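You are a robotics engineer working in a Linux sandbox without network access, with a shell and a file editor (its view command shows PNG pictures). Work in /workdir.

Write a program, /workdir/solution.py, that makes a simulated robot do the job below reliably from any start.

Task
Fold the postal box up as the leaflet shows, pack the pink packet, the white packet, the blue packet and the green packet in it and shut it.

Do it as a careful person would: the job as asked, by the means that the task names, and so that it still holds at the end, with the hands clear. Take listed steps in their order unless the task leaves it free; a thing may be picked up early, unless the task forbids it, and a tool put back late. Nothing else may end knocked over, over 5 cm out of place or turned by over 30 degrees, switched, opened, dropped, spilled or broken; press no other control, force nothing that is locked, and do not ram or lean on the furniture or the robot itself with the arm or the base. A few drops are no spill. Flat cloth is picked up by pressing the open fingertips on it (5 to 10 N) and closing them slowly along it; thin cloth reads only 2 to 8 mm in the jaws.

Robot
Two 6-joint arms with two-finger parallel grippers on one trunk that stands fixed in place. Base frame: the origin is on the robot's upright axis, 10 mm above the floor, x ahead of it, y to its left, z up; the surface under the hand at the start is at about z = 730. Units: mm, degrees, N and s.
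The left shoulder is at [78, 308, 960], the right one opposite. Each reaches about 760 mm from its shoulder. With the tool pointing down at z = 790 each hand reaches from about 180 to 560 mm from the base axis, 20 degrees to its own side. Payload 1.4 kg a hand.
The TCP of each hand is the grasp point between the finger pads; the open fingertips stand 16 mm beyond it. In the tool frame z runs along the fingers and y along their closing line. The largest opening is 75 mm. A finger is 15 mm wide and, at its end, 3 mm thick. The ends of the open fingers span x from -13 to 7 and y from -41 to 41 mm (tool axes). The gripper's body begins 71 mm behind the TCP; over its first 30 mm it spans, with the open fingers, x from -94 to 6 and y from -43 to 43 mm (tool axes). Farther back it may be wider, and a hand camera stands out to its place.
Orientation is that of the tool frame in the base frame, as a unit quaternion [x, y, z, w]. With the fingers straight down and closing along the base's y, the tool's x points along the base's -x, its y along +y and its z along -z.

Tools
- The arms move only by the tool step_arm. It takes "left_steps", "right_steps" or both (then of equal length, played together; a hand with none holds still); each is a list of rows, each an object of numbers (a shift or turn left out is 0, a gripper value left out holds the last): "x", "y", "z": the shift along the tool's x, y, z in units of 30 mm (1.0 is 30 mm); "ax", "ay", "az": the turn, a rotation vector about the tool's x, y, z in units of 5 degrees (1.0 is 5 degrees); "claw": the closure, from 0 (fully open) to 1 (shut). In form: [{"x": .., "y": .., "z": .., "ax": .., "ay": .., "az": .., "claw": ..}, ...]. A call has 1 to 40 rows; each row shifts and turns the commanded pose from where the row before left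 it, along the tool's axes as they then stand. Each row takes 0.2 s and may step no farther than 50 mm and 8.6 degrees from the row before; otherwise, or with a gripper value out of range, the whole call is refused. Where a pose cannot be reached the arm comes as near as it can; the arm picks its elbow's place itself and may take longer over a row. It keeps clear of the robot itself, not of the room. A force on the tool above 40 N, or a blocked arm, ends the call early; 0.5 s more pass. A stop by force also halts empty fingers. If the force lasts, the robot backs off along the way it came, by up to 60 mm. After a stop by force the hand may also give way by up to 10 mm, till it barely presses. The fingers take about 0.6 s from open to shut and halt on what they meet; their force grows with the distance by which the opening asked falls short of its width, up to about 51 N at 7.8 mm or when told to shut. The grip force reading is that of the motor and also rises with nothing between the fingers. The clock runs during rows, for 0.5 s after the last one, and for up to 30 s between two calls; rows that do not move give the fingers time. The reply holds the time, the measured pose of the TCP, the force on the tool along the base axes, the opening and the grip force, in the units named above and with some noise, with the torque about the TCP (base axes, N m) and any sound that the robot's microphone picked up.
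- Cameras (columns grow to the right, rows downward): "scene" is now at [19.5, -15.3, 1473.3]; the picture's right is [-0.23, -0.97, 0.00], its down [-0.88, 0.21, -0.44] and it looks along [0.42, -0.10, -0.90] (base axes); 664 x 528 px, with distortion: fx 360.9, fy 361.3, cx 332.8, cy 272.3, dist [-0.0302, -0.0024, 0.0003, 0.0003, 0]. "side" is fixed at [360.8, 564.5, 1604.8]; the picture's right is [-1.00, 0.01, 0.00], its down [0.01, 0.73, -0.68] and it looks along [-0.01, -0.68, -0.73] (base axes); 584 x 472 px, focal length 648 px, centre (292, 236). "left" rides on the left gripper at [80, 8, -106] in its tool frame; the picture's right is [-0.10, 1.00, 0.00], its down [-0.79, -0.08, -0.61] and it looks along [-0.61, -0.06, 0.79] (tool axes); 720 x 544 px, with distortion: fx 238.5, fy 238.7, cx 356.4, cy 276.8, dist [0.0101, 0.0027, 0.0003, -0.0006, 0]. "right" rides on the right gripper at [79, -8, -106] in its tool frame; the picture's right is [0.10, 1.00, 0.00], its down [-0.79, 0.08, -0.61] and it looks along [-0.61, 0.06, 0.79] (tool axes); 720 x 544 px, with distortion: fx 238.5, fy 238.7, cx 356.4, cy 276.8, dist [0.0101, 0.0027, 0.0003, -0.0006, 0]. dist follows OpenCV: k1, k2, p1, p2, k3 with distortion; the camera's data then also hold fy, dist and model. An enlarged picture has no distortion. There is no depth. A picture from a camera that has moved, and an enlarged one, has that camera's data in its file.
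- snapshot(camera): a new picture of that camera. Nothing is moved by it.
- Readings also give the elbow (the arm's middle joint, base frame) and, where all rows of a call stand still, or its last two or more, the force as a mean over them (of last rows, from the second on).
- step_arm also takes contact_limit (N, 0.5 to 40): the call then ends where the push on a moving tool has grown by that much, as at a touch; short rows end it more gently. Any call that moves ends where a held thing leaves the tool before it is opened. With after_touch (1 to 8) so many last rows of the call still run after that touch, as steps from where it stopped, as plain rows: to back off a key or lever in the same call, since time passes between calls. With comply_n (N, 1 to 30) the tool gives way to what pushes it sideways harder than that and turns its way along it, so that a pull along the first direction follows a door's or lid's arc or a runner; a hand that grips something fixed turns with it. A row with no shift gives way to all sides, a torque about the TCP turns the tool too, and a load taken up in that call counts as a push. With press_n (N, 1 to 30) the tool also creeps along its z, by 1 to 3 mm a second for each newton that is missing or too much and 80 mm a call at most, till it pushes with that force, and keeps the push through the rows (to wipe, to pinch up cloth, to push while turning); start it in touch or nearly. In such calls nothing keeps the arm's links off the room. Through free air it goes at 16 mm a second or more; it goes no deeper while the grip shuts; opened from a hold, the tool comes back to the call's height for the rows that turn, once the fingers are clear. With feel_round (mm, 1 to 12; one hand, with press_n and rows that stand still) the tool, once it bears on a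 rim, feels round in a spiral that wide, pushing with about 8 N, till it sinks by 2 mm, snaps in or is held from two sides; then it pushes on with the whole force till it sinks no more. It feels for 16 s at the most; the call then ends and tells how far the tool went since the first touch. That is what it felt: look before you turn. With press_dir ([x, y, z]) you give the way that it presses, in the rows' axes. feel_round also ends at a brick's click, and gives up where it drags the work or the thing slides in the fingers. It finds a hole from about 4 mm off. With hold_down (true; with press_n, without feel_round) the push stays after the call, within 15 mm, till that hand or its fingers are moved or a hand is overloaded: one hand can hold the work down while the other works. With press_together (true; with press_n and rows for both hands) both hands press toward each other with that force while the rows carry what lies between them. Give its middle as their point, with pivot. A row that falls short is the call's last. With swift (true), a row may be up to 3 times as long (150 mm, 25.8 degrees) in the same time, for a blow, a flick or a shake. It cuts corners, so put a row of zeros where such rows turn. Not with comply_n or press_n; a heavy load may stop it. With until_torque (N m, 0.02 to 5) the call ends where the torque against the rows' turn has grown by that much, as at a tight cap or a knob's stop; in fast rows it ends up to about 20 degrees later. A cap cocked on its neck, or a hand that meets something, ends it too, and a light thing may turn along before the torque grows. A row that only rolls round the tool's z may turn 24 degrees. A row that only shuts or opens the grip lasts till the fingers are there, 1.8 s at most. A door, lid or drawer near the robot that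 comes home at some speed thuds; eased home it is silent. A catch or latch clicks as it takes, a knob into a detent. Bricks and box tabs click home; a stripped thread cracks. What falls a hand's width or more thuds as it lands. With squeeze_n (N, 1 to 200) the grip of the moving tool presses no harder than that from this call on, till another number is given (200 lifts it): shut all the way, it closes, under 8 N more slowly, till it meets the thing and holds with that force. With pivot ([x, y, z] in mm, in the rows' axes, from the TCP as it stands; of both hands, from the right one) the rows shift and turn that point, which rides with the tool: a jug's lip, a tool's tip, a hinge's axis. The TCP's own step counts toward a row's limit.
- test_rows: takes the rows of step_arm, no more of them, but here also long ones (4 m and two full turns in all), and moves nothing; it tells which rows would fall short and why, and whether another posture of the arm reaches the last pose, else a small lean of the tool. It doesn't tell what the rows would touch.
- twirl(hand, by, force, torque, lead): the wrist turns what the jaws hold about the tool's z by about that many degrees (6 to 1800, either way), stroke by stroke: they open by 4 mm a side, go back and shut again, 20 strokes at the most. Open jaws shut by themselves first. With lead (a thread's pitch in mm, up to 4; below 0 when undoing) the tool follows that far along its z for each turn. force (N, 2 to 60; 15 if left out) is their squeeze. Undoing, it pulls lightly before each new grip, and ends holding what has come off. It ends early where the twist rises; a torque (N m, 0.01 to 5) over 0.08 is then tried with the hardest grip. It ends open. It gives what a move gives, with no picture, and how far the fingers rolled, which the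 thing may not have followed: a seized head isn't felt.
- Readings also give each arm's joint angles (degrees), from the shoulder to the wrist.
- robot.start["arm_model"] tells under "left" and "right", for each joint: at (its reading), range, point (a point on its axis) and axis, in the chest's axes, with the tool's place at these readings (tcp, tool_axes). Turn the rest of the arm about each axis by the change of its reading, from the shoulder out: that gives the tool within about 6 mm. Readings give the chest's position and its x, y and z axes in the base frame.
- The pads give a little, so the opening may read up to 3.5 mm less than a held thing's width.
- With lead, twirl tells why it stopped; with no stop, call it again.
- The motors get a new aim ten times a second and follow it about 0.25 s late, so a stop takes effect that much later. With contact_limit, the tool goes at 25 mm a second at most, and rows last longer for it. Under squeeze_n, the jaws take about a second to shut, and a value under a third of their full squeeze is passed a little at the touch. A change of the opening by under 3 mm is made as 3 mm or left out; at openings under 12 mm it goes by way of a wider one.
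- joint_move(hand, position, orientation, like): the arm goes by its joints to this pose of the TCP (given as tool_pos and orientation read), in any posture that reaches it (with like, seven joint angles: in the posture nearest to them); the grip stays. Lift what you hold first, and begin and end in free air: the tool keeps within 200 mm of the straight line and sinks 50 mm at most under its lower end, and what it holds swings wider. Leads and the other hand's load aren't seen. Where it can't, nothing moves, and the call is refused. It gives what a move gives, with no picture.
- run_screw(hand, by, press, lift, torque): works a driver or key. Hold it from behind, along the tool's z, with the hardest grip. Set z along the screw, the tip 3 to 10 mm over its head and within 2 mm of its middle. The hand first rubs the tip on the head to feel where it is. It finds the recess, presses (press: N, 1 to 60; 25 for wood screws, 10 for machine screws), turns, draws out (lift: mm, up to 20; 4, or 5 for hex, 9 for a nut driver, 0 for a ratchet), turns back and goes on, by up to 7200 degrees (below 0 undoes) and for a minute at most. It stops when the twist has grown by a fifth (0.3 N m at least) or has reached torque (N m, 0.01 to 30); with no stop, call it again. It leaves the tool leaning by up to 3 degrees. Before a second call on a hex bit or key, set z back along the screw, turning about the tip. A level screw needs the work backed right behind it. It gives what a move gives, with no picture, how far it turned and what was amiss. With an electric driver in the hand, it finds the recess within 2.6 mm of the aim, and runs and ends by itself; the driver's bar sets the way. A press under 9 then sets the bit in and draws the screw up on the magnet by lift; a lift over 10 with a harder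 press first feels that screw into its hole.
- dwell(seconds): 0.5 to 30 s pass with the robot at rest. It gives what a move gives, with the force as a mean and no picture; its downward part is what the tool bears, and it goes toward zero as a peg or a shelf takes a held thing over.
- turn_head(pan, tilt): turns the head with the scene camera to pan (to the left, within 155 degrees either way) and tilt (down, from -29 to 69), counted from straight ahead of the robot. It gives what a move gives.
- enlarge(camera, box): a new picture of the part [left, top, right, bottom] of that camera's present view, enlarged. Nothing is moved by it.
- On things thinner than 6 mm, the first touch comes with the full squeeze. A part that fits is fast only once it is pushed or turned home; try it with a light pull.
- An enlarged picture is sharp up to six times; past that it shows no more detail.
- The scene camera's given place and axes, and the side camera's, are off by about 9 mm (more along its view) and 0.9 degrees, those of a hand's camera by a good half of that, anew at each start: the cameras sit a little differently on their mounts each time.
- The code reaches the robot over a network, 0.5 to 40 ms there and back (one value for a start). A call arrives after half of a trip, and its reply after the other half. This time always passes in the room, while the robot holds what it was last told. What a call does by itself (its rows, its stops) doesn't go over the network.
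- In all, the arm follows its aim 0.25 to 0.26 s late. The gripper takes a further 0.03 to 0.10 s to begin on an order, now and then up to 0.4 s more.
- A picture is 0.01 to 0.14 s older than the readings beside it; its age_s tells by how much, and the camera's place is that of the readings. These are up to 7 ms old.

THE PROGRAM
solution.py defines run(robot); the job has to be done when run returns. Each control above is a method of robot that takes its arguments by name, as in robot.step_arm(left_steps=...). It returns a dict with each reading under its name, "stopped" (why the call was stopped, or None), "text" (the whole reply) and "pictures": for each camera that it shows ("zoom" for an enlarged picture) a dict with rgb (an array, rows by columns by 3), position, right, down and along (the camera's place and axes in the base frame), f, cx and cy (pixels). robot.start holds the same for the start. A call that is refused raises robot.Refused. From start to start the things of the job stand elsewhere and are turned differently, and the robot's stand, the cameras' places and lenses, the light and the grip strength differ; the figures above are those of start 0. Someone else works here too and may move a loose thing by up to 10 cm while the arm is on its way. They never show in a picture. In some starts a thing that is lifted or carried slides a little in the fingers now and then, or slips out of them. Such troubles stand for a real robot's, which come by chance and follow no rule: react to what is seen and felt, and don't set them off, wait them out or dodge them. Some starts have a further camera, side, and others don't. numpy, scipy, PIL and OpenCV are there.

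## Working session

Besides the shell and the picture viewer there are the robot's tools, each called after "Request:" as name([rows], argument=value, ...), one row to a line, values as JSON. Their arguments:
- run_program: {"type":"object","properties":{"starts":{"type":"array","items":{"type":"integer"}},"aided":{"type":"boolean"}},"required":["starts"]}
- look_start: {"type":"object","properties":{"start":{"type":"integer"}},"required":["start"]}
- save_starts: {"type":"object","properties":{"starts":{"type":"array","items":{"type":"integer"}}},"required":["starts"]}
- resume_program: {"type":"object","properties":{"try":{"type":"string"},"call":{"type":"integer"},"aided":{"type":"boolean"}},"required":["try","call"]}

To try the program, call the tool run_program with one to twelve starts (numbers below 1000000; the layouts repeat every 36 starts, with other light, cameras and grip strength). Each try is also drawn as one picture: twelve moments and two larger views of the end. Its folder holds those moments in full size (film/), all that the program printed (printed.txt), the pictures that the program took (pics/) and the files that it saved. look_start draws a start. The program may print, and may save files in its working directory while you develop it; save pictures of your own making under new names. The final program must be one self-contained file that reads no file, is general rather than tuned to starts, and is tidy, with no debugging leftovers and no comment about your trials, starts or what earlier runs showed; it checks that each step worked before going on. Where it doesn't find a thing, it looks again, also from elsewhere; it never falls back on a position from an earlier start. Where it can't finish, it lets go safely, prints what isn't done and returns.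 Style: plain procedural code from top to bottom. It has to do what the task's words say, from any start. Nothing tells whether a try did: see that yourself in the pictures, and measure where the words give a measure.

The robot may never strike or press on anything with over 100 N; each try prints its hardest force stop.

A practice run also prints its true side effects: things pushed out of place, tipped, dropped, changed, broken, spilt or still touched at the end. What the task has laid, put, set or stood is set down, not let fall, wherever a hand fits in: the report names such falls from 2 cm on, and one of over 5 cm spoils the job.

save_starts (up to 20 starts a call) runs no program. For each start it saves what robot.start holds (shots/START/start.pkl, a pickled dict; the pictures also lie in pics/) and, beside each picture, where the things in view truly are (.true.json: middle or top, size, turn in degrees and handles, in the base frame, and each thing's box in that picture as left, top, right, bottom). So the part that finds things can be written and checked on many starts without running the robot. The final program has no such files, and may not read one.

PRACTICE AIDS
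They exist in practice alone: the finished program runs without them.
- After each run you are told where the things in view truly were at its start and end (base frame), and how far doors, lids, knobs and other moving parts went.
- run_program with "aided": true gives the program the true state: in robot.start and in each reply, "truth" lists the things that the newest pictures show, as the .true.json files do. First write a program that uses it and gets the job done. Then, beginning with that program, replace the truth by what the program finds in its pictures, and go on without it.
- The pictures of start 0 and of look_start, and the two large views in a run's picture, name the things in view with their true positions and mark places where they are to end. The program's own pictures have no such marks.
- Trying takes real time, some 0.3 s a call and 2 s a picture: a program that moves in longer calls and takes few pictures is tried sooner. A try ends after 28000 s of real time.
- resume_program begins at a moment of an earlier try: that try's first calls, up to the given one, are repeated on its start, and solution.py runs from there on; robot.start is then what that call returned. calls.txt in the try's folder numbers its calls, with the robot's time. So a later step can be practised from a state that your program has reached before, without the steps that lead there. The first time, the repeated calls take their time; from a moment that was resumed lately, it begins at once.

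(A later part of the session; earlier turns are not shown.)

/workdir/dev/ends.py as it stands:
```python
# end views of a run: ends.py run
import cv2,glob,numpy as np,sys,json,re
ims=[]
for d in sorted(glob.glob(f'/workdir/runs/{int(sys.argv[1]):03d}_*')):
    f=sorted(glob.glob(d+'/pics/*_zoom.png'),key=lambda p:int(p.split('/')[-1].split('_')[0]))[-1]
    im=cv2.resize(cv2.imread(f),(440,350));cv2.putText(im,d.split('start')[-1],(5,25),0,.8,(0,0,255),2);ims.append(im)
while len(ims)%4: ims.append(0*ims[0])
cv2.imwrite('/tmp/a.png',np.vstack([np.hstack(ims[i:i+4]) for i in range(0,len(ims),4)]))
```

Request:
run_program(starts=[432,433,434,435,436,437,438,439,440,441,442,443])

```text
start 432: the program ran to its end; ended at 2951 s after 1350 calls; force stops 0; side effects: none; picture: runs/152_start432/film.png
truly, at the start (base frame, mm): postal box middle [308.0, -200.0, 735.0], turned 100.0 degrees; packet middle [415.0, 135.0, 747.0], turned -58.0 degrees; postal box inside top [307.0, -200.0, 737.0], turned 100.0 degrees; packet middle [353.0, 39.0, 743.0], turned -20.0 degrees; packet middle [475.0, 62.0, 744.0], turned -103.0 degrees; packet middle [562.0, -112.0, 748.0], turned 51.0 degrees; postal box front wall middle [423.0, -181.0, 735.0], turned to -0.0 degrees (shut 90.0, open 0.0); postal box wall top middle [450.0, -176.0, 735.0], turned to -0.0 degrees (shut 90.0, open 0.0); postal box left side middle [330.0, -329.0, 735.0], turned to 0.0 degrees (shut 90.0, open 0.0); postal box inner wall middle [476.0, -172.0, 735.0], turned to -0.0 degrees (shut 90.0, open 0.0); postal box back wall middle [194.0, -220.0, 735.0], turned to -0.0 degrees (shut 90.0, open 0.0); postal box right side middle [286.0, -71.0, 735.0], turned to 0.0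 degrees (shut 90.0, open 0.0); postal box left front ear middle [446.0, -309.0, 735.0], turned to -0.0 degrees (shut 90.0, open 0.0); postal box right front ear middle [402.0, -52.0, 735.0], turned to -0.0 degrees (shut 90.0, open 0.0); postal box left back ear middle [217.0, -348.0, 735.0], turned to 0.0 degrees (shut 90.0, open 0.0); postal box right back ear middle [173.0, -91.0, 735.0], turned to 0.0 degrees (shut 90.0, open 0.0)
truly, at the end (base frame, mm): postal box middle [352.0, -73.0, 735.0], turned 168.0 degrees; packet middle [313.0, -40.0, 750.0], turned -11.0 degrees; postal box inside top [352.0, -74.0, 737.0], turned 168.0 degrees; packet middle [296.0, -110.0, 746.0], turned -11.0 degrees; packet middle [400.0, -57.0, 747.0], turned -12.0 degrees; packet middle [389.0, -128.0, 751.0], turned -13.0 degrees; postal box leaflet middle [444.0, -523.0, 866.0], turned -142.0 degrees
truly, parts that move: postal box front wall turns from 90 (shut) to 0 (open) degrees: -0 at the start, -0.1 to 92.3 on the way, 89.5 at the end; postal box wall top turns from 90 (shut) to 0 (open) degrees: -0 at the start, -0 to 82.8 on the way, 82 at the end; postal box left side turns from 90 (shut) to 0 (open) degrees: 0 at the start, 0 to 137 on the way, 89.6 at the end; postal box inner wall turns from 90 (shut) to 0 (open) degrees: -0 at the start, -0.5 to 115.9 on the way, 97.1 at the end; postal box back wall turns from 90 (shut) to 0 (open) degrees: -0 at the start, -0.5 to 90.5 on the way, 87.4 at the end; postal box right side turns from 90 (shut) to 0 (open) degrees: 0 at the start, 0 to 138 on the way, 90.9 at the end; postal box left front ear turns from 90 (shut) to 0 (open) degrees: -0 at the start, -5.2 to 147.4 on the way, 89.6 at the end; postal box right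 front ear turns from 90 (shut) to 0 (open) degrees: -0 at the start, -7.2 to 145.3 on the way, 89.6 at the end
The box is folded, packed and shut.

start 433: the program ran to its end; ended at 2408 s after 1165 calls; force stops 0; side effects: none; picture: runs/152_start433/film.png
truly, at the start (base frame, mm): postal box middle [476.0, -260.0, 741.0], turned 141.0 degrees; packet middle [399.0, 42.0, 752.0], turned 30.0 degrees; postal box inside top [474.0, -262.0, 742.0], turned 141.0 degrees; packet middle [424.0, 184.0, 749.0], turned 123.0 degrees; packet middle [516.0, 144.0, 750.0], turned 81.0 degrees; packet middle [565.0, 23.0, 753.0], turned 109.0 degrees; postal box right back ear middle [302.0, -268.0, 741.0], turned to 0.0 degrees (shut 90.0, open 0.0); postal box right side middle [374.0, -178.0, 741.0], turned to 0.0 degrees (shut 90.0, open 0.0); link lead middle [482.0, 393.0, 742.0]; postal box back wall middle [403.0, -350.0, 741.0], turned to -0.0 degrees (shut 90.0, open 0.0); postal box right lid wing middle [237.0, -363.0, 741.0], turned to 0.0 degrees (shut 90.0, open 0.0); postal box right front ear middle [448.0, -87.0, 741.0], turned to -0.0 degrees (shut 90.0, open 0.0); link lead middle [470.0, 279.0, 742.0]; postal box lid middle [333.0, -436.0, 741.0], turned to -0.0 degrees (shut 90.0, open 0.0); link plug middle [588.0, 408.0, 746.0], turned -96.0 degrees; link plug middle [583.0, 357.0, 746.0], turned -96.0 degrees
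truly, at the end (base frame, mm): postal box middle [416.0, -59.0, 741.0], turned 169.0 degrees; packet middle [376.0, -26.0, 755.0], turned -11.0 degrees; postal box inside top [416.0, -60.0, 742.0], turned 169.0 degrees; packet middle [460.0, -43.0, 753.0], turned -10.0 degrees; packet middle [456.0, -114.0, 756.0], turned 168.0 degrees; link lead middle [482.0, 393.0, 742.0]; link lead middle [470.0, 279.0, 742.0]
truly, parts that move: postal box right back ear turns from 90 (shut) to 0 (open) degrees: 0 at the start, -7.3 to 157.1 on the way, 89.4 at the end; postal box right side turns from 90 (shut) to 0 (open) degrees: 0 at the start, 0 to 138 on the way, 90 at the end; postal box back wall turns from 90 (shut) to 0 (open) degrees: -0 at the start, -0.7 to 90.5 on the way, 87.5 at the end; postal box right lid wing turns from 90 (shut) to 0 (open) degrees: 0 at the start, 0 to 172 on the way, 91.3 at the end; postal box right front ear turns from 90 (shut) to 0 (open) degrees: -0 at the start, -7.3 to 145.4 on the way, 89.6 at the end; postal box lid turns from 90 (shut) to 0 (open) degrees: -0 at the start, -1.8 to 94.7 on the way, 94.7 at the end; postal box front wall turns from 90 (shut) to 0 (open) degrees: -0 at the start, -0.1 to 95 on the way, 89.5 at the end; postal box wall top turns from 90 (shut) to 0 (open) degrees: -0 at the start, -0 to 97.2 on the way, 79.7 at the end
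The box is folded, packed and shut.

start 434: the program ran to its end; ended at 2450 s after 1106 calls; force stops 1, the hardest at 40 N; side effects: none; picture: runs/152_start434/film.png
truly, at the start (base frame, mm): postal box middle [347.0, -154.0, 734.0], turned 125.0 degrees; packet middle [621.0, -57.0, 746.0], turned 31.0 degrees; postal box inside top [346.0, -155.0, 736.0], turned 125.0 degrees; packet middle [583.0, 131.0, 742.0], turned 118.0 degrees; packet middle [474.0, 100.0, 743.0], turned 55.0 degrees; packet middle [536.0, 34.0, 747.0], turned -24.0 degrees; postal box back wall middle [253.0, -221.0, 734.0], turned to -0.0 degrees (shut 90.0, open 0.0); postal box left side middle [423.0, -261.0, 734.0], turned to 0.0 degrees (shut 90.0, open 0.0); postal box left back ear middle [329.0, -327.0, 734.0], turned to 0.0 degrees (shut 90.0, open 0.0); postal box front wall middle [442.0, -87.0, 734.0], turned to -0.0 degrees (shut 90.0, open 0.0); postal box right side middle [272.0, -47.0, 734.0], turned to 0.0 degrees (shut 90.0, open 0.0); postal box left front ear middle [519.0, -193.0, 734.0], turned to -0.0 degrees (shut 90.0, open 0.0); postal box wall top middle [464.0, -71.0, 734.0], turned to -0.0 degrees (shut 90.0, open 0.0); postal box right back ear middle [178.0, -114.0, 734.0], turned to 0.0 degrees (shut 90.0, open 0.0); postal box right front ear middle [368.0, 21.0, 734.0], turned to -0.0 degrees (shut 90.0, open 0.0); postal box lid middle [163.0, -284.0, 734.0], turned to 0.0 degrees (shut 90.0, open 0.0)
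truly, at the end (base frame, mm): postal box middle [456.0, -32.0, 734.0], turned 162.0 degrees; packet middle [425.0, -2.0, 749.0], turned -18.0 degrees; postal box inside top [456.0, -34.0, 736.0], turned 162.0 degrees; packet middle [401.0, -59.0, 745.0], turned 162.0 degrees; packet middle [506.0, -19.0, 746.0], turned 162.0 degrees; packet middle [486.0, -86.0, 750.0], turned -18.0 degrees
truly, parts that move: postal box back wall turns from 90 (shut) to 0 (open) degrees: -0 at the start, -1.1 to 90.5 on the way, 87.3 at the end; postal box left side turns from 90 (shut) to 0 (open) degrees: 0 at the start, 0 to 137.4 on the way, 89.1 at the end; postal box left back ear turns from 90 (shut) to 0 (open) degrees: 0 at the start, -6 to 154.5 on the way, 89.5 at the end; postal box front wall turns from 90 (shut) to 0 (open) degrees: -0 at the start, -1.7 to 91.3 on the way, 89.5 at the end; postal box right side turns from 90 (shut) to 0 (open) degrees: 0 at the start, 0 to 137.4 on the way, 89.9 at the end; postal box left front ear turns from 90 (shut) to 0 (open) degrees: -0 at the start, -6 to 147.3 on the way, 89.6 at the end; postal box wall top turns from 90 (shut) to 0 (open) degrees: -0 at the start, -0 to 96.4 on the way, 79.9 at the end; postal box right back ear turns from 90 (shut) to 0 (open) degrees: 0 at the start, -5.9 to 156.7 on the way, 89.4 at the end
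The box is folded, packed and shut.

start 435: the program ran to its end; ended at 2765 s after 1277 calls; force stops 0; side effects: none; picture: runs/152_start435/film.png
truly, at the start (base frame, mm): postal box middle [407.0, -233.0, 748.0], turned 129.0 degrees; packet middle [664.0, -62.0, 760.0], turned 45.0 degrees; postal box inside top [406.0, -235.0, 750.0], turned 129.0 degrees; packet middle [428.0, 60.0, 757.0], turned -97.0 degrees; packet middle [631.0, 66.0, 758.0], turned 52.0 degrees; packet middle [574.0, -23.0, 761.0], turned -71.0 degrees; postal box back wall middle [316.0, -306.0, 748.0], turned to -0.0 degrees (shut 90.0, open 0.0); postal box right back ear middle [235.0, -203.0, 748.0], turned to 0.0 degrees (shut 90.0, open 0.0); postal box right side middle [325.0, -131.0, 748.0], turned to 0.0 degrees (shut 90.0, open 0.0); postal box lid middle [230.0, -374.0, 748.0], turned to 0.0 degrees (shut 90.0, open 0.0); postal box right lid wing middle [152.0, -282.0, 748.0], turned to 0.0 degrees (shut 90.0, open 0.0); postal box left back ear middle [398.0, -407.0, 748.0], turned to 0.0 degrees (shut 90.0, open 0.0); postal box front wall middle [497.0, -161.0, 748.0], turned to -0.0 degrees (shut 90.0, open 0.0); postal box left side middle [488.0, -336.0, 748.0], turned to 0.0 degrees (shut 90.0, open 0.0); postal box right front ear middle [417.0, -58.0, 748.0], turned to -0.0 degrees (shut 90.0, open 0.0); postal box wall top middle [519.0, -144.0, 748.0], turned to -0.0 degrees (shut 90.0, open 0.0)
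truly, at the end (base frame, mm): postal box middle [451.0, 19.0, 748.0], turned 167.0 degrees; packet middle [414.0, 49.0, 763.0], turned -14.0 degrees; postal box inside top [451.0, 17.0, 750.0], turned 167.0 degrees; packet middle [496.0, 35.0, 760.0], turned -14.0 degrees; packet middle [397.0, -21.0, 761.0], turned -13.0 degrees; packet middle [483.0, -34.0, 764.0], turned -12.0 degrees; postal box leaflet middle [509.0, -490.0, 880.0], turned -142.0 degrees
truly, parts that move: postal box back wall turns from 90 (shut) to 0 (open) degrees: -0 at the start, -0.7 to 90.6 on the way, 87.5 at the end; postal box right back ear turns from 90 (shut) to 0 (open) degrees: 0 at the start, -10.9 to 156.9 on the way, 89.5 at the end; postal box right side turns from 90 (shut) to 0 (open) degrees: 0 at the start, 0 to 139.7 on the way, 90.6 at the end; postal box lid turns from 90 (shut) to 0 (open) degrees: 0 at the start, -1.5 to 94.7 on the way, 94.7 at the end; postal box right lid wing turns from 90 (shut) to 0 (open) degrees: 0 at the start, 0 to 172 on the way, 92.1 at the end; postal box left back ear turns from 90 (shut) to 0 (open) degrees: 0 at the start, -6 to 165.7 on the way, 89.7 at the end; postal box front wall turns from 90 (shut) to 0 (open) degrees: -0 at the start, -0.1 to 94 on the way, 89.5 at the end; postal box left side turns from 90 (shut) to 0 (open) degrees: 0 at the start, 0 to 137.4 on the way, 89.6 at the end
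The box is folded, packed and shut.

start 436: the program ran to its end; ended at 2767 s after 1266 calls; force stops 1, the hardest at 40 N; side effects: none; picture: runs/152_start436/film.png
truly, at the start (base frame, mm): postal box middle [329.0, -224.0, 750.0], turned 128.0 degrees; packet middle [633.0, 78.0, 761.0], turned -13.0 degrees; postal box inside top [327.0, -225.0, 751.0], turned 128.0 degrees; packet middle [530.0, -27.0, 758.0], turned -97.0 degrees; packet middle [600.0, -155.0, 759.0], turned 167.0 degrees; packet middle [720.0, -71.0, 762.0], turned 6.0 degrees; postal box front wall middle [420.0, -153.0, 750.0], turned to -0.0 degrees (shut 90.0, open 0.0); postal box right side middle [249.0, -121.0, 750.0], turned to 0.0 degrees (shut 90.0, open 0.0); postal box wall top middle [442.0, -137.0, 750.0], turned to -0.0 degrees (shut 90.0, open 0.0); postal box back wall middle [237.0, -295.0, 750.0], turned to -0.0 degrees (shut 90.0, open 0.0); postal box left side middle [409.0, -327.0, 750.0], turned to 0.0 degrees (shut 90.0, open 0.0); postal box right front ear middle [342.0, -49.0, 750.0], turned to -0.0 degrees (shut 90.0, open 0.0); postal box inner wall middle [463.0, -120.0, 750.0], turned to 0.0 degrees (shut 90.0, open 0.0); postal box left front ear middle [501.0, -255.0, 750.0], turned to -0.0 degrees (shut 90.0, open 0.0); postal box right back ear middle [158.0, -191.0, 750.0], turned to 0.0 degrees (shut 90.0, open 0.0); postal box left back ear middle [317.0, -398.0, 750.0], turned to 0.0 degrees (shut 90.0, open 0.0)
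truly, at the end (base frame, mm): postal box middle [498.0, -46.0, 750.0], turned 157.0 degrees; packet middle [467.0, -6.0, 764.0], turned -25.0 degrees; postal box inside top [497.0, -48.0, 751.0], turned 157.0 degrees; packet middle [439.0, -74.0, 761.0], turned 157.0 degrees; packet middle [543.0, -47.0, 762.0], turned 157.0 degrees; packet middle [519.0, -112.0, 765.0], turned -24.0 degrees; postal box leaflet middle [604.0, -489.0, 881.0], turned -148.0 degrees
truly, parts that move: postal box front wall turns from 90 (shut) to 0 (open) degrees: -0 at the start, -0.1 to 93.8 on the way, 89.5 at the end; postal box right side turns from 90 (shut) to 0 (open) degrees: 0 at the start, 0 to 135.9 on the way, 89.6 at the end; postal box wall top turns from 90 (shut) to 0 (open) degrees: -0 at the start, -0 to 104.4 on the way, 79.9 at the end; postal box back wall turns from 90 (shut) to 0 (open) degrees: -0 at the start, -0.4 to 90.5 on the way, 88.4 at the end; postal box left side turns from 90 (shut) to 0 (open) degrees: 0 at the start, 0 to 135.9 on the way, 89.5 at the end; postal box right front ear turns from 90 (shut) to 0 (open) degrees: -0 at the start, -3 to 151 on the way, 89.6 at the end; postal box inner wall turns from 90 (shut) to 0 (open) degrees: 0 at the start, -0.3 to 109.3 on the way, 99.1 at the end; postal box left front ear turns from 90 (shut) to 0 (open) degrees: -0 at the start, -3 to 148.6 on the way, 89.6 at the end
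The box is folded, packed and shut.

start 437: the program ran to its end; ended at 2347 s after 1096 calls; force stops 0; side effects: none; picture: runs/152_start437/film.png
truly, at the start (base frame, mm): postal box middle [381.0, -161.0, 746.0], turned 140.0 degrees; packet middle [570.0, 20.0, 758.0], turned -130.0 degrees; postal box inside top [380.0, -163.0, 748.0], turned 140.0 degrees; packet middle [583.0, 258.0, 754.0], turned -56.0 degrees; packet middle [585.0, 146.0, 755.0], turned -4.0 degrees; packet middle [702.0, -26.0, 759.0], turned -122.0 degrees; postal box back wall middle [307.0, -250.0, 746.0], turned to -0.0 degrees (shut 90.0, open 0.0); postal box right side middle [281.0, -77.0, 746.0], turned to 0.0 degrees (shut 90.0, open 0.0); postal box right back ear middle [207.0, -165.0, 746.0], turned to 0.0 degrees (shut 90.0, open 0.0); postal box lid middle [235.0, -334.0, 746.0], turned to 0.0 degrees (shut 90.0, open 0.0); postal box front wall middle [456.0, -73.0, 746.0], turned to -0.0 degrees (shut 90.0, open 0.0); postal box right lid wing middle [141.0, -259.0, 746.0], turned to 0.0 degrees (shut 90.0, open 0.0); postal box right front ear middle [357.0, 13.0, 746.0], turned to -0.0 degrees (shut 90.0, open 0.0); postal box left side middle [481.0, -246.0, 746.0], turned to 0.0 degrees (shut 90.0, open 0.0); postal box left back ear middle [407.0, -334.0, 746.0], turned to 0.0 degrees (shut 90.0, open 0.0); postal box wall top middle [473.0, -52.0, 746.0], turned to -0.0 degrees (shut 90.0, open 0.0)
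truly, at the end (base frame, mm): postal box middle [425.0, 91.0, 746.0], turned 174.0 degrees; packet middle [467.0, 34.0, 761.0], turned 173.0 degrees; postal box inside top [424.0, 89.0, 748.0], turned 174.0 degrees; packet middle [471.0, 111.0, 757.0], turned -6.0 degrees; packet middle [380.0, 123.0, 758.0], turned -5.0 degrees; packet middle [388.0, 43.0, 762.0], turned 170.0 degrees; postal box leaflet middle [538.0, -430.0, 877.0], turned -131.0 degrees; postal box right front ear middle [357.0, 187.0, 770.0], turned to 89.6 degrees (shut 90.0, open 0.0); postal box wall top middle [434.0, 179.0, 795.0], turned to 80.5 degrees (shut 90.0, open 0.0)
truly, parts that move: postal box back wall turns from 90 (shut) to 0 (open) degrees: -0 at the start, -3.8 to 90.5 on the way, 87.6 at the end; postal box right side turns from 90 (shut) to 0 (open) degrees: 0 at the start, 0 to 138.5 on the way, 89.6 at the end; postal box right back ear turns from 90 (shut) to 0 (open) degrees: 0 at the start, -8.2 to 157 on the way, 89.4 at the end; postal box lid turns from 90 (shut) to 0 (open) degrees: 0 at the start, -1.4 to 94.6 on the way, 94.6 at the end; postal box front wall turns from 90 (shut) to 0 (open) degrees: -0 at the start, -0.1 to 92.3 on the way, 89.5 at the end; postal box right lid wing turns from 90 (shut) to 0 (open) degrees: 0 at the start, 0 to 172 on the way, 90.3 at the end; postal box right front ear turns from 90 (shut) to 0 (open) degrees: -0 at the start, -8.2 to 146.7 on the way, 89.6 at the end; postal box left side turns from 90 (shut) to 0 (open) degrees: 0 at the start, 0 to 136.8 on the way, 89.3 at the end
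The box is folded, packed and shut.

start 438: the program ran to its end; ended at 3208 s after 1445 calls; force stops 0; side effects: none; picture: runs/152_start438/film.png
truly, at the start (base frame, mm): postal box middle [334.0, -33.0, 739.0], turned 138.0 degrees; packet middle [469.0, 264.0, 750.0], turned -15.0 degrees; postal box inside top [332.0, -34.0, 740.0], turned 138.0 degrees; packet middle [389.0, 200.0, 747.0], turned -23.0 degrees; packet middle [624.0, 167.0, 748.0], turned -82.0 degrees; packet middle [547.0, 107.0, 751.0], turned -123.0 degrees; postal box back wall middle [256.0, -118.0, 739.0], turned to -0.0 degrees (shut 90.0, open 0.0); postal box right side middle [237.0, 55.0, 739.0], turned to 0.0 degrees (shut 90.0, open 0.0); postal box right back ear middle [160.0, -30.0, 739.0], turned to 0.0 degrees (shut 90.0, open 0.0); postal box right front ear middle [316.0, 142.0, 739.0], turned to -0.0 degrees (shut 90.0, open 0.0); postal box front wall middle [412.0, 53.0, 739.0], turned to -0.0 degrees (shut 90.0, open 0.0); postal box left side middle [430.0, -121.0, 739.0], turned to 0.0 degrees (shut 90.0, open 0.0); postal box lid middle [181.0, -200.0, 739.0], turned to 0.0 degrees (shut 90.0, open 0.0); postal box left back ear middle [352.0, -206.0, 739.0], turned to 0.0 degrees (shut 90.0, open 0.0); postal box right lid wing middle [90.0, -121.0, 739.0], turned to 0.0 degrees (shut 90.0, open 0.0); postal box wall top middle [430.0, 73.0, 739.0], turned to -0.0 degrees (shut 90.0, open 0.0)
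truly, at the end (base frame, mm): postal box middle [599.0, 113.0, 739.0], turned 144.0 degrees; packet middle [576.0, 158.0, 753.0], turned -35.0 degrees; postal box inside top [598.0, 112.0, 740.0], turned 144.0 degrees; packet middle [532.0, 103.0, 750.0], turned -36.0 degrees; packet middle [649.0, 105.0, 751.0], turned -37.0 degrees; packet middle [608.0, 45.0, 754.0], turned 144.0 degrees; plywood divider middle [45.0, -681.0, 796.0], turned -129.0 degrees; plywood divider middle [21.0, -710.0, 796.0], turned -129.0 degrees; plywood divider middle [-3.0, -740.0, 796.0], turned -129.0 degrees
truly, parts that move: postal box back wall turns from 90 (shut) to 0 (open) degrees: -0 at the start, -0.4 to 90.5 on the way, 88.8 at the end; postal box right side turns from 90 (shut) to 0 (open) degrees: 0 at the start, 0 to 139 on the way, 89.1 at the end; postal box right back ear turns from 90 (shut) to 0 (open) degrees: 0 at the start, -9.3 to 156.1 on the way, 89.5 at the end; postal box right front ear turns from 90 (shut) to 0 (open) degrees: -0 at the start, -9.4 to 143.2 on the way, 89.6 at the end; postal box front wall turns from 90 (shut) to 0 (open) degrees: -0 at the start, -0.1 to 93.7 on the way, 89.4 at the end; postal box left side turns from 90 (shut) to 0 (open) degrees: 0 at the start, 0 to 137.5 on the way, 88.9 at the end; postal box lid turns from 90 (shut) to 0 (open) degrees: 0 at the start, -0.1 to 92 on the way, 86.3 at the end; postal box left back ear turns from 90 (shut) to 0 (open) degrees: 0 at the start, -6.1 to 154.8 on the way, 89.5 at the end
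Stopped because the arms find no room for the next step. Not done: shut the lid.

start 439: the program ran to its end; ended at 2506 s after 1152 calls; force stops 0; side effects: none; picture: runs/152_start439/film.png
truly, at the start (base frame, mm): postal box middle [323.0, -207.0, 740.0], turned 140.0 degrees; packet middle [535.0, 127.0, 751.0], turned -148.0 degrees; postal box inside top [322.0, -209.0, 741.0], turned 140.0 degrees; packet middle [624.0, -134.0, 748.0], turned -82.0 degrees; packet middle [468.0, 40.0, 749.0], turned 106.0 degrees; packet middle [547.0, -32.0, 752.0], turned 170.0 degrees; postal box right side middle [224.0, -123.0, 740.0], turned to 0.0 degrees (shut 90.0, open 0.0); postal box front wall middle [398.0, -119.0, 740.0], turned to -0.0 degrees (shut 90.0, open 0.0); postal box right front ear middle [300.0, -33.0, 740.0], turned to -0.0 degrees (shut 90.0, open 0.0); postal box wall top middle [416.0, -98.0, 740.0], turned to -0.0 degrees (shut 90.0, open 0.0); postal box back wall middle [249.0, -296.0, 740.0], turned to -0.0 degrees (shut 90.0, open 0.0); postal box right back ear middle [149.0, -211.0, 740.0], turned to 0.0 degrees (shut 90.0, open 0.0); postal box inner wall middle [433.0, -78.0, 740.0], turned to 0.0 degrees (shut 90.0, open 0.0); postal box left side middle [423.0, -292.0, 740.0], turned to 0.0 degrees (shut 90.0, open 0.0); postal box left front ear middle [499.0, -202.0, 740.0], turned to -0.0 degrees (shut 90.0, open 0.0); postal box left back ear middle [348.0, -380.0, 740.0], turned to 0.0 degrees (shut 90.0, open 0.0)
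truly, at the end (base frame, mm): postal box middle [449.0, 38.0, 740.0], turned 161.0 degrees; packet middle [416.0, 72.0, 754.0], turned 163.0 degrees; postal box inside top [449.0, 36.0, 741.0], turned 161.0 degrees; packet middle [500.0, 43.0, 751.0], turned -27.0 degrees; packet middle [394.0, 4.0, 752.0], turned -18.0 degrees; packet middle [481.0, -27.0, 755.0], turned 163.0 degrees; postal box leaflet middle [556.0, -479.0, 871.0], turned -134.0 degrees
truly, parts that move: postal box right side turns from 90 (shut) to 0 (open) degrees: 0 at the start, 0 to 138 on the way, 89.6 at the end; postal box front wall turns from 90 (shut) to 0 (open) degrees: -0 at the start, -0.7 to 91.1 on the way, 89.5 at the end; postal box right front ear turns from 90 (shut) to 0 (open) degrees: -0 at the start, -7.2 to 146.6 on the way, 89.6 at the end; postal box wall top turns from 90 (shut) to 0 (open) degrees: -0 at the start, -0 to 106.4 on the way, 80.2 at the end; postal box back wall turns from 90 (shut) to 0 (open) degrees: -0 at the start, -3.3 to 90.5 on the way, 87.7 at the end; postal box right back ear turns from 90 (shut) to 0 (open) degrees: 0 at the start, -7.1 to 157.1 on the way, 89.9 at the end; postal box inner wall turns from 90 (shut) to 0 (open) degrees: 0 at the start, 0 to 102.6 on the way, 98.9 at the end; postal box left side turns from 90 (shut) to 0 (open) degrees: 0 at the start, 0 to 137.9 on the way, 89.4 at the end
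The box is folded, packed and shut.

start 440: the program ran to its end; ended at 2703 s after 1255 calls; force stops 0; side effects: none; picture: runs/152_start440/film.png
truly, at the start (base frame, mm): postal box middle [350.0, -239.0, 735.0], turned 123.0 degrees; packet middle [563.0, 90.0, 747.0], turned -38.0 degrees; postal box inside top [349.0, -240.0, 737.0], turned 123.0 degrees; packet middle [549.0, -143.0, 743.0], turned -55.0 degrees; packet middle [385.0, 14.0, 744.0], turned -159.0 degrees; packet middle [615.0, -47.0, 748.0], turned -60.0 degrees; postal box back wall middle [253.0, -302.0, 735.0], turned to -0.0 degrees (shut 90.0, open 0.0); postal box right side middle [278.0, -129.0, 735.0], turned to 0.0 degrees (shut 90.0, open 0.0); postal box front wall middle [447.0, -175.0, 735.0], turned to -0.0 degrees (shut 90.0, open 0.0); postal box right back ear middle [182.0, -193.0, 735.0], turned to 0.0 degrees (shut 90.0, open 0.0); postal box left side middle [422.0, -348.0, 735.0], turned to 0.0 degrees (shut 90.0, open 0.0); postal box wall top middle [470.0, -160.0, 735.0], turned to -0.0 degrees (shut 90.0, open 0.0); postal box right front ear middle [377.0, -65.0, 735.0], turned to -0.0 degrees (shut 90.0, open 0.0); postal box left back ear middle [325.0, -411.0, 735.0], turned to 0.0 degrees (shut 90.0, open 0.0); postal box inner wall middle [492.0, -146.0, 735.0], turned to 0.0 degrees (shut 90.0, open 0.0); postal box left front ear middle [520.0, -284.0, 735.0], turned to -0.0 degrees (shut 90.0, open 0.0)
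truly, at the end (base frame, mm): postal box middle [435.0, -4.0, 735.0], turned 163.0 degrees; packet middle [377.0, -39.0, 750.0], turned -16.0 degrees; postal box inside top [435.0, -6.0, 737.0], turned 163.0 degrees; packet middle [479.0, 3.0, 746.0], turned -17.0 degrees; packet middle [395.0, 30.0, 747.0], turned 159.0 degrees; packet middle [468.0, -58.0, 751.0], turned -16.0 degrees; postal box leaflet middle [534.0, -478.0, 866.0], turned -146.0 degrees
truly, parts that move: postal box back wall turns from 90 (shut) to 0 (open) degrees: -0 at the start, -1.7 to 90.6 on the way, 87.6 at the end; postal box right side turns from 90 (shut) to 0 (open) degrees: 0 at the start, 0 to 138.5 on the way, 89.3 at the end; postal box front wall turns from 90 (shut) to 0 (open) degrees: -0 at the start, -0.9 to 92.6 on the way, 89.5 at the end; postal box right back ear turns from 90 (shut) to 0 (open) degrees: 0 at the start, -8.3 to 155.9 on the way, 89.4 at the end; postal box left side turns from 90 (shut) to 0 (open) degrees: 0 at the start, 0 to 137.4 on the way, 89.6 at the end; postal box wall top turns from 90 (shut) to 0 (open) degrees: -0 at the start, -0 to 110.2 on the way, 80.4 at the end; postal box right front ear turns from 90 (shut) to 0 (open) degrees: -0 at the start, -8.3 to 146.3 on the way, 89.6 at the end; postal box left back ear turns from 90 (shut) to 0 (open) degrees: 0 at the start, -5.9 to 167.8 on the way, 89.4 at the end
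The box is folded, packed and shut.

start 441: the program ran to its end; ended at 2503 s after 1179 calls; force stops 0; side effects: none; picture: runs/152_start441/film.png
truly, at the start (base frame, mm): postal box middle [406.0, -64.0, 740.0], turned 131.0 degrees; packet middle [562.0, 372.0, 752.0], turned 66.0 degrees; postal box inside top [405.0, -65.0, 742.0], turned 131.0 degrees; packet middle [530.0, 161.0, 749.0], turned -115.0 degrees; packet middle [645.0, 309.0, 750.0], turned -176.0 degrees; packet middle [632.0, 150.0, 753.0], turned -120.0 degrees; postal box right back ear middle [234.0, -42.0, 740.0], turned to 0.0 degrees (shut 90.0, open 0.0); postal box right front ear middle [409.0, 111.0, 740.0], turned to -0.0 degrees (shut 90.0, open 0.0); postal box back wall middle [319.0, -141.0, 740.0], turned to -0.0 degrees (shut 90.0, open 0.0); postal box right side middle [320.0, 34.0, 740.0], turned to 0.0 degrees (shut 90.0, open 0.0); postal box right lid wing middle [154.0, -124.0, 740.0], turned to 0.0 degrees (shut 90.0, open 0.0); postal box lid middle [236.0, -213.0, 740.0], turned to 0.0 degrees (shut 90.0, open 0.0); postal box left back ear middle [405.0, -238.0, 740.0], turned to 0.0 degrees (shut 90.0, open 0.0); postal box left lid wing middle [313.0, -306.0, 740.0], turned to 0.0 degrees (shut 90.0, open 0.0); postal box front wall middle [493.0, 12.0, 740.0], turned to -0.0 degrees (shut 90.0, open 0.0); postal box left side middle [492.0, -163.0, 740.0], turned to 0.0 degrees (shut 90.0, open 0.0)
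truly, at the end (base frame, mm): postal box middle [430.0, 75.0, 740.0], turned 167.0 degrees; packet middle [477.0, 88.0, 755.0], turned -12.0 degrees; postal box inside top [430.0, 73.0, 742.0], turned 167.0 degrees; packet middle [388.0, 107.0, 752.0], turned -13.0 degrees; packet middle [373.0, 40.0, 753.0], turned 167.0 degrees; packet middle [466.0, 18.0, 756.0], turned 173.0 degrees; plywood divider middle [145.0, -718.0, 797.0], turned -123.0 degrees; plywood divider middle [124.0, -750.0, 797.0], turned -123.0 degrees; plywood divider middle [103.0, -782.0, 797.0], turned -123.0 degrees
truly, parts that move: postal box right back ear turns from 90 (shut) to 0 (open) degrees: 0 at the start, -5.4 to 157 on the way, 89.4 at the end; postal box right front ear turns from 90 (shut) to 0 (open) degrees: -0 at the start, -5.5 to 146.4 on the way, 89.6 at the end; postal box back wall turns from 90 (shut) to 0 (open) degrees: -0 at the start, -2.3 to 90.5 on the way, 87.4 at the end; postal box right side turns from 90 (shut) to 0 (open) degrees: 0 at the start, 0 to 137.1 on the way, 90 at the end; postal box right lid wing turns from 90 (shut) to 0 (open) degrees: 0 at the start, 0 to 170.8 on the way, 87.8 at the end; postal box lid turns from 90 (shut) to 0 (open) degrees: 0 at the start, -1.6 to 94.7 on the way, 94.7 at the end; postal box left back ear turns from 90 (shut) to 0 (open) degrees: 0 at the start, -0.5 to 155.6 on the way, 89.7 at the end; postal box left lid wing turns from 90 (shut) to 0 (open) degrees: 0 at the start, 0 to 169.7 on the way, 89 at the end
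The box is folded, packed and shut.

start 442: the program ran to its end; ended at 2188 s after 1030 calls; force stops 0; side effects: none; picture: runs/152_start442/film.png
truly, at the start (base frame, mm): postal box middle [354.0, -9.0, 745.0], turned 145.0 degrees; packet middle [422.0, 232.0, 756.0], turned -37.0 degrees; postal box inside top [353.0, -10.0, 746.0], turned 145.0 degrees; packet middle [603.0, 156.0, 753.0], turned -66.0 degrees; packet middle [684.0, 311.0, 754.0], turned 16.0 degrees; packet middle [526.0, 267.0, 757.0], turned 94.0 degrees; postal box back wall middle [287.0, -104.0, 745.0], turned to -0.0 degrees (shut 90.0, open 0.0); postal box left back ear middle [394.0, -178.0, 745.0], turned to 0.0 degrees (shut 90.0, open 0.0); postal box left side middle [461.0, -84.0, 745.0], turned to 0.0 degrees (shut 90.0, open 0.0); postal box right front ear middle [315.0, 162.0, 745.0], turned to -0.0 degrees (shut 90.0, open 0.0); postal box lid middle [223.0, -194.0, 745.0], turned to 0.0 degrees (shut 90.0, open 0.0); postal box right back ear middle [181.0, -28.0, 745.0], turned to 0.0 degrees (shut 90.0, open 0.0); postal box right side middle [247.0, 66.0, 745.0], turned to 0.0 degrees (shut 90.0, open 0.0); postal box left lid wing middle [320.0, -266.0, 745.0], turned to 0.0 degrees (shut 90.0, open 0.0); postal box front wall middle [421.0, 85.0, 745.0], turned to -0.0 degrees (shut 90.0, open 0.0); postal box right lid wing middle [123.0, -127.0, 745.0], turned to 0.0 degrees (shut 90.0, open 0.0)
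truly, at the end (base frame, mm): postal box middle [441.0, 138.0, 745.0], turned 178.0 degrees; packet middle [396.0, 163.0, 759.0], turned -1.0 degrees; postal box inside top [441.0, 136.0, 746.0], turned 178.0 degrees; packet middle [480.0, 90.0, 756.0], turned -1.0 degrees; packet middle [396.0, 91.0, 757.0], turned 5.0 degrees; packet middle [488.0, 159.0, 760.0], turned 180.0 degrees; plywood divider middle [159.0, -670.0, 802.0], turned -120.0 degrees; plywood divider middle [139.0, -703.0, 802.0], turned -120.0 degrees; plywood divider middle [120.0, -736.0, 802.0], turned -120.0 degrees; postal box right front ear middle [367.0, 228.0, 769.0], turned to 89.6 degrees (shut 90.0, open 0.0); plywood divider middle [101.0, -769.0, 802.0], turned -120.0 degrees; postal box wall top middle [444.0, 226.0, 793.0], turned to 80.6 degrees (shut 90.0, open 0.0); divider holder middle [120.0, -736.0, 755.0], turned -120.0 degrees; postal box front wall middle [444.0, 229.0, 769.0], turned to 89.5 degrees (shut 90.0, open 0.0); postal box inner wall middle [444.0, 222.0, 770.0], turned to 98.5 degrees (shut 90.0, open 0.0); postal box lid flap middle [444.0, 218.0, 766.0], turned to 85.1 degrees (shut 90.0, open 0.0)
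truly, parts that move: postal box back wall turns from 90 (shut) to 0 (open) degrees: -0 at the start, -0.7 to 90.5 on the way, 87.5 at the end; postal box left back ear turns from 90 (shut) to 0 (open) degrees: 0 at the start, -7 to 159.3 on the way, 89.7 at the end; postal box left side turns from 90 (shut) to 0 (open) degrees: 0 at the start, 0 to 137.9 on the way, 89.4 at the end; postal box right front ear turns from 90 (shut) to 0 (open) degrees: -0 at the start, -8.4 to 147 on the way, 89.6 at the end; postal box lid turns from 90 (shut) to 0 (open) degrees: 0 at the start, -1.6 to 94.7 on the way, 94.7 at the end; postal box right back ear turns from 90 (shut) to 0 (open) degrees: 0 at the start, -8.4 to 157.3 on the way, 89.4 at the end; postal box right side turns from 90 (shut) to 0 (open) degrees: 0 at the start, 0 to 138.6 on the way, 90.2 at the end; postal box left lid wing turns from 90 (shut) to 0 (open) degrees: 0 at the start, 0 to 172 on the way, 93.1 at the end
The box is folded, packed and shut.

start 443: the program ran to its end; ended at 2523 s after 1134 calls; force stops 0; side effects: none; picture: runs/152_start443/film.png
truly, at the start (base frame, mm): postal box middle [329.0, -155.0, 742.0], turned 115.0 degrees; packet middle [539.0, 179.0, 753.0], turned 133.0 degrees; postal box inside top [327.0, -155.0, 743.0], turned 115.0 degrees; packet middle [406.0, 126.0, 750.0], turned -132.0 degrees; packet middle [569.0, 66.0, 751.0], turned -167.0 degrees; packet middle [672.0, -32.0, 754.0], turned 108.0 degrees; postal box right front ear middle [379.0, 14.0, 742.0], turned to -0.0 degrees (shut 90.0, open 0.0); postal box right side middle [273.0, -36.0, 742.0], turned to 0.0 degrees (shut 90.0, open 0.0); postal box back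 wall middle [224.0, -204.0, 742.0], turned to -0.0 degrees (shut 90.0, open 0.0); postal box front wall middle [433.0, -105.0, 742.0], turned to -0.0 degrees (shut 90.0, open 0.0); postal box right back ear middle [169.0, -86.0, 742.0], turned to 0.0 degrees (shut 90.0, open 0.0); postal box wall top middle [458.0, -94.0, 742.0], turned to -0.0 degrees (shut 90.0, open 0.0); postal box left side middle [384.0, -273.0, 742.0], turned to 0.0 degrees (shut 90.0, open 0.0); postal box inner wall middle [482.0, -82.0, 742.0], turned to 0.0 degrees (shut 90.0, open 0.0); postal box left back ear middle [280.0, -322.0, 742.0], turned to 0.0 degrees (shut 90.0, open 0.0); postal box left front ear middle [491.0, -223.0, 742.0], turned to -0.0 degrees (shut 90.0, open 0.0)
truly, at the end (base frame, mm): postal box middle [445.0, 22.0, 742.0], turned 166.0 degrees; packet middle [412.0, 54.0, 757.0], turned 166.0 degrees; postal box inside top [445.0, 21.0, 743.0], turned 166.0 degrees; packet middle [493.0, 32.0, 753.0], turned 165.0 degrees; packet middle [394.0, -16.0, 754.0], turned 167.0 degrees; packet middle [479.0, -34.0, 758.0], turned 165.0 degrees; postal box leaflet middle [562.0, -405.0, 873.0], turned -139.0 degrees
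truly, parts that move: postal box right front ear turns from 90 (shut) to 0 (open) degrees: -0 at the start, -8.3 to 146.4 on the way, 89.6 at the end; postal box right side turns from 90 (shut) to 0 (open) degrees: 0 at the start, 0 to 138.5 on the way, 90.4 at the end; postal box back wall turns from 90 (shut) to 0 (open) degrees: -0 at the start, -0.8 to 90.5 on the way, 87.8 at the end; postal box front wall turns from 90 (shut) to 0 (open) degrees: -0 at the start, -1.5 to 93.4 on the way, 89.5 at the end; postal box right back ear turns from 90 (shut) to 0 (open) degrees: 0 at the start, -8.3 to 157.2 on the way, 89.5 at the end; postal box wall top turns from 90 (shut) to 0 (open) degrees: -0 at the start, -0 to 105.9 on the way, 79.8 at the end; postal box left side turns from 90 (shut) to 0 (open) degrees: 0 at the start, 0 to 140.2 on the way, 89.6 at the end; postal box inner wall turns from 90 (shut) to 0 (open) degrees: 0 at the start, -0.1 to 103.6 on the way, 99.3 at the end
The box is folded, packed and shut.
```

```bash
cd /workdir && d=$(ls runs | sort | tail -1); python3 dev/ends.py ${d%%_*}; cmp solution.py dev/final_152.py && echo same
```

```text
same
```

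View /tmp/a.png

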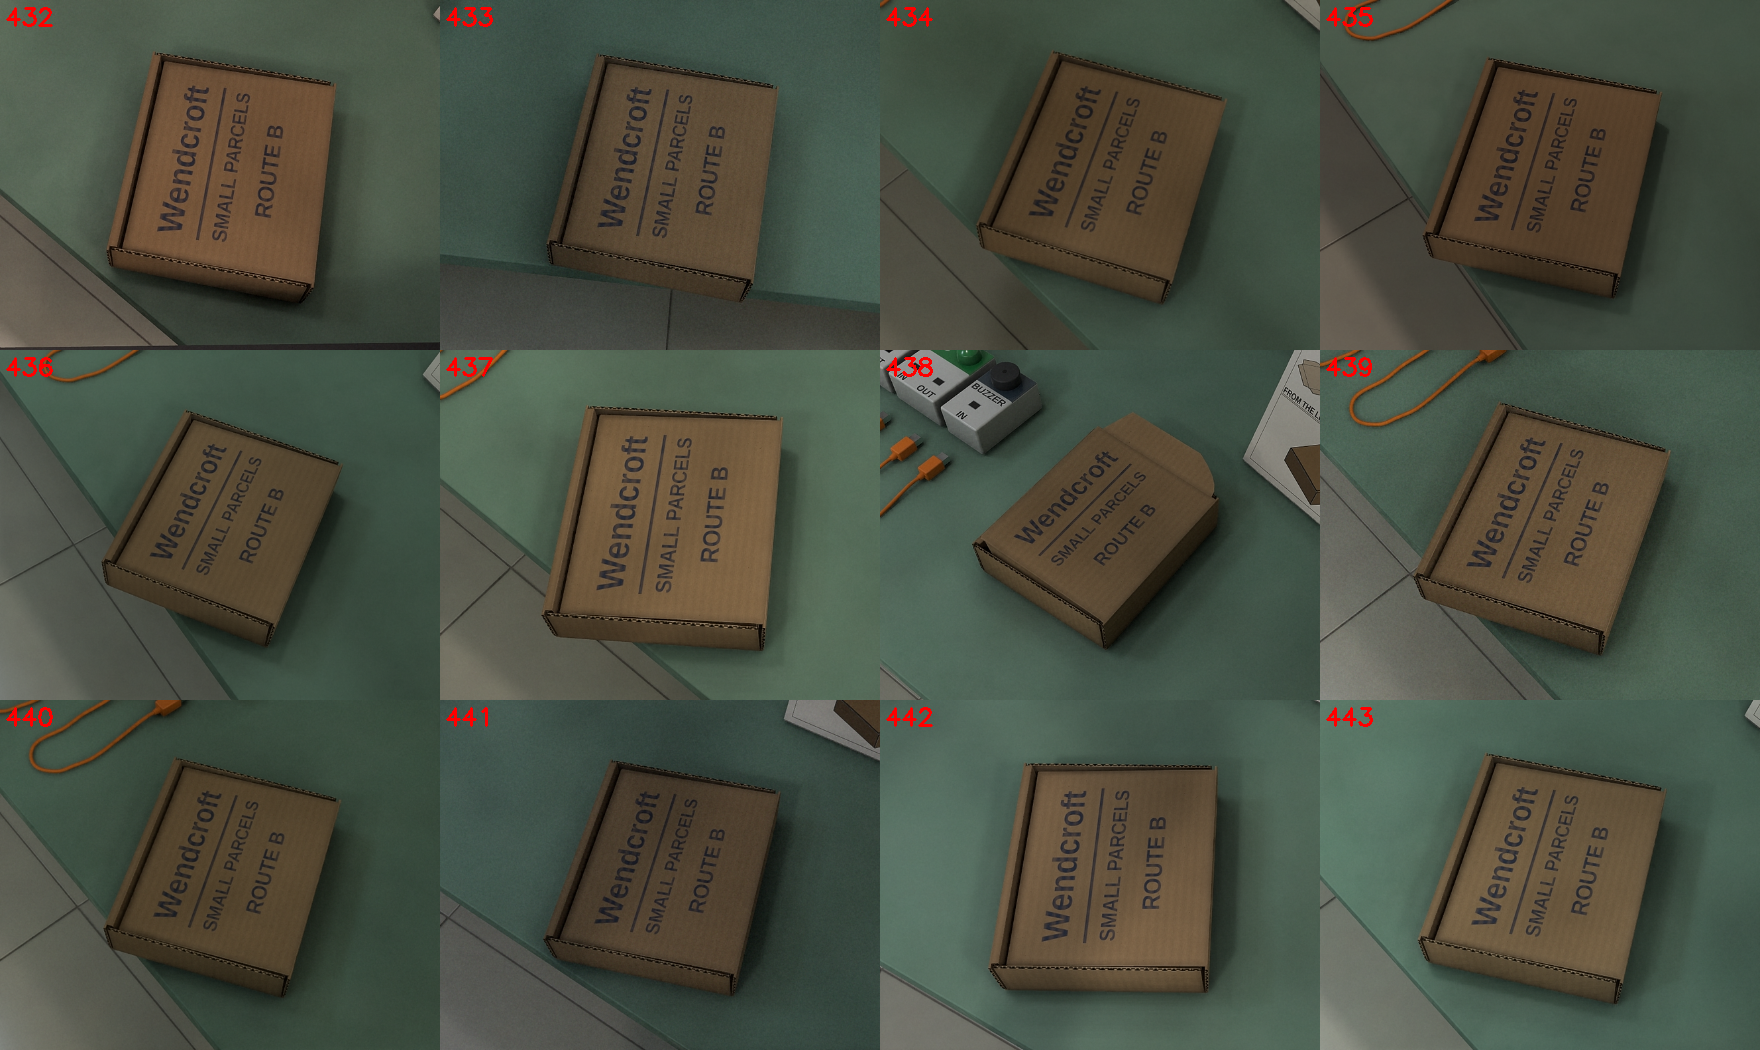

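```bash
cd /workdir && cmp solution.py dev/final_152.py && echo same && wc solution.py && python3 dev/lastz.py 152 433 6 && cp /tmp/a.png /tmp/a433.png && python3 dev/lastz.py 152 438 9 && cp /tmp/a.png /tmp/a438.png; ls; cat dev/lastz.py
```

```text
same
  2355  15981 120740 solution.py
dev
pics
runs
shots
solution.py
src
start0
# last zooms: lastz.py run start n [skip]
import cv2,glob,numpy as np,sys
d=f'/workdir/runs/{int(sys.argv[1]):03d}_start{sys.argv[2]}';n=int(sys.argv[3]);k=int(sys.argv[4]) if sys.argv[4:] else 0
F=sorted(glob.glob(d+'/pics/*_zoom.png'),key=lambda p:int(p.split('/')[-1].split('_')[0]));F=F[len(F)-n-k:len(F)-k];ims=[]
for f in F:
    im=cv2.imread(f);im=cv2.resize(im,(560,445));cv2.putText(im,f.split('/')[-1][:4],(5,25),0,.8,(0,0,255),2);ims.append(im)
while len(ims)%3: ims.append(0*ims[0])
cv2.imwrite('/tmp/a.png',np.vstack([np.hstack(ims[i:i+3]) for i in range(0,len(ims),3)]))
```

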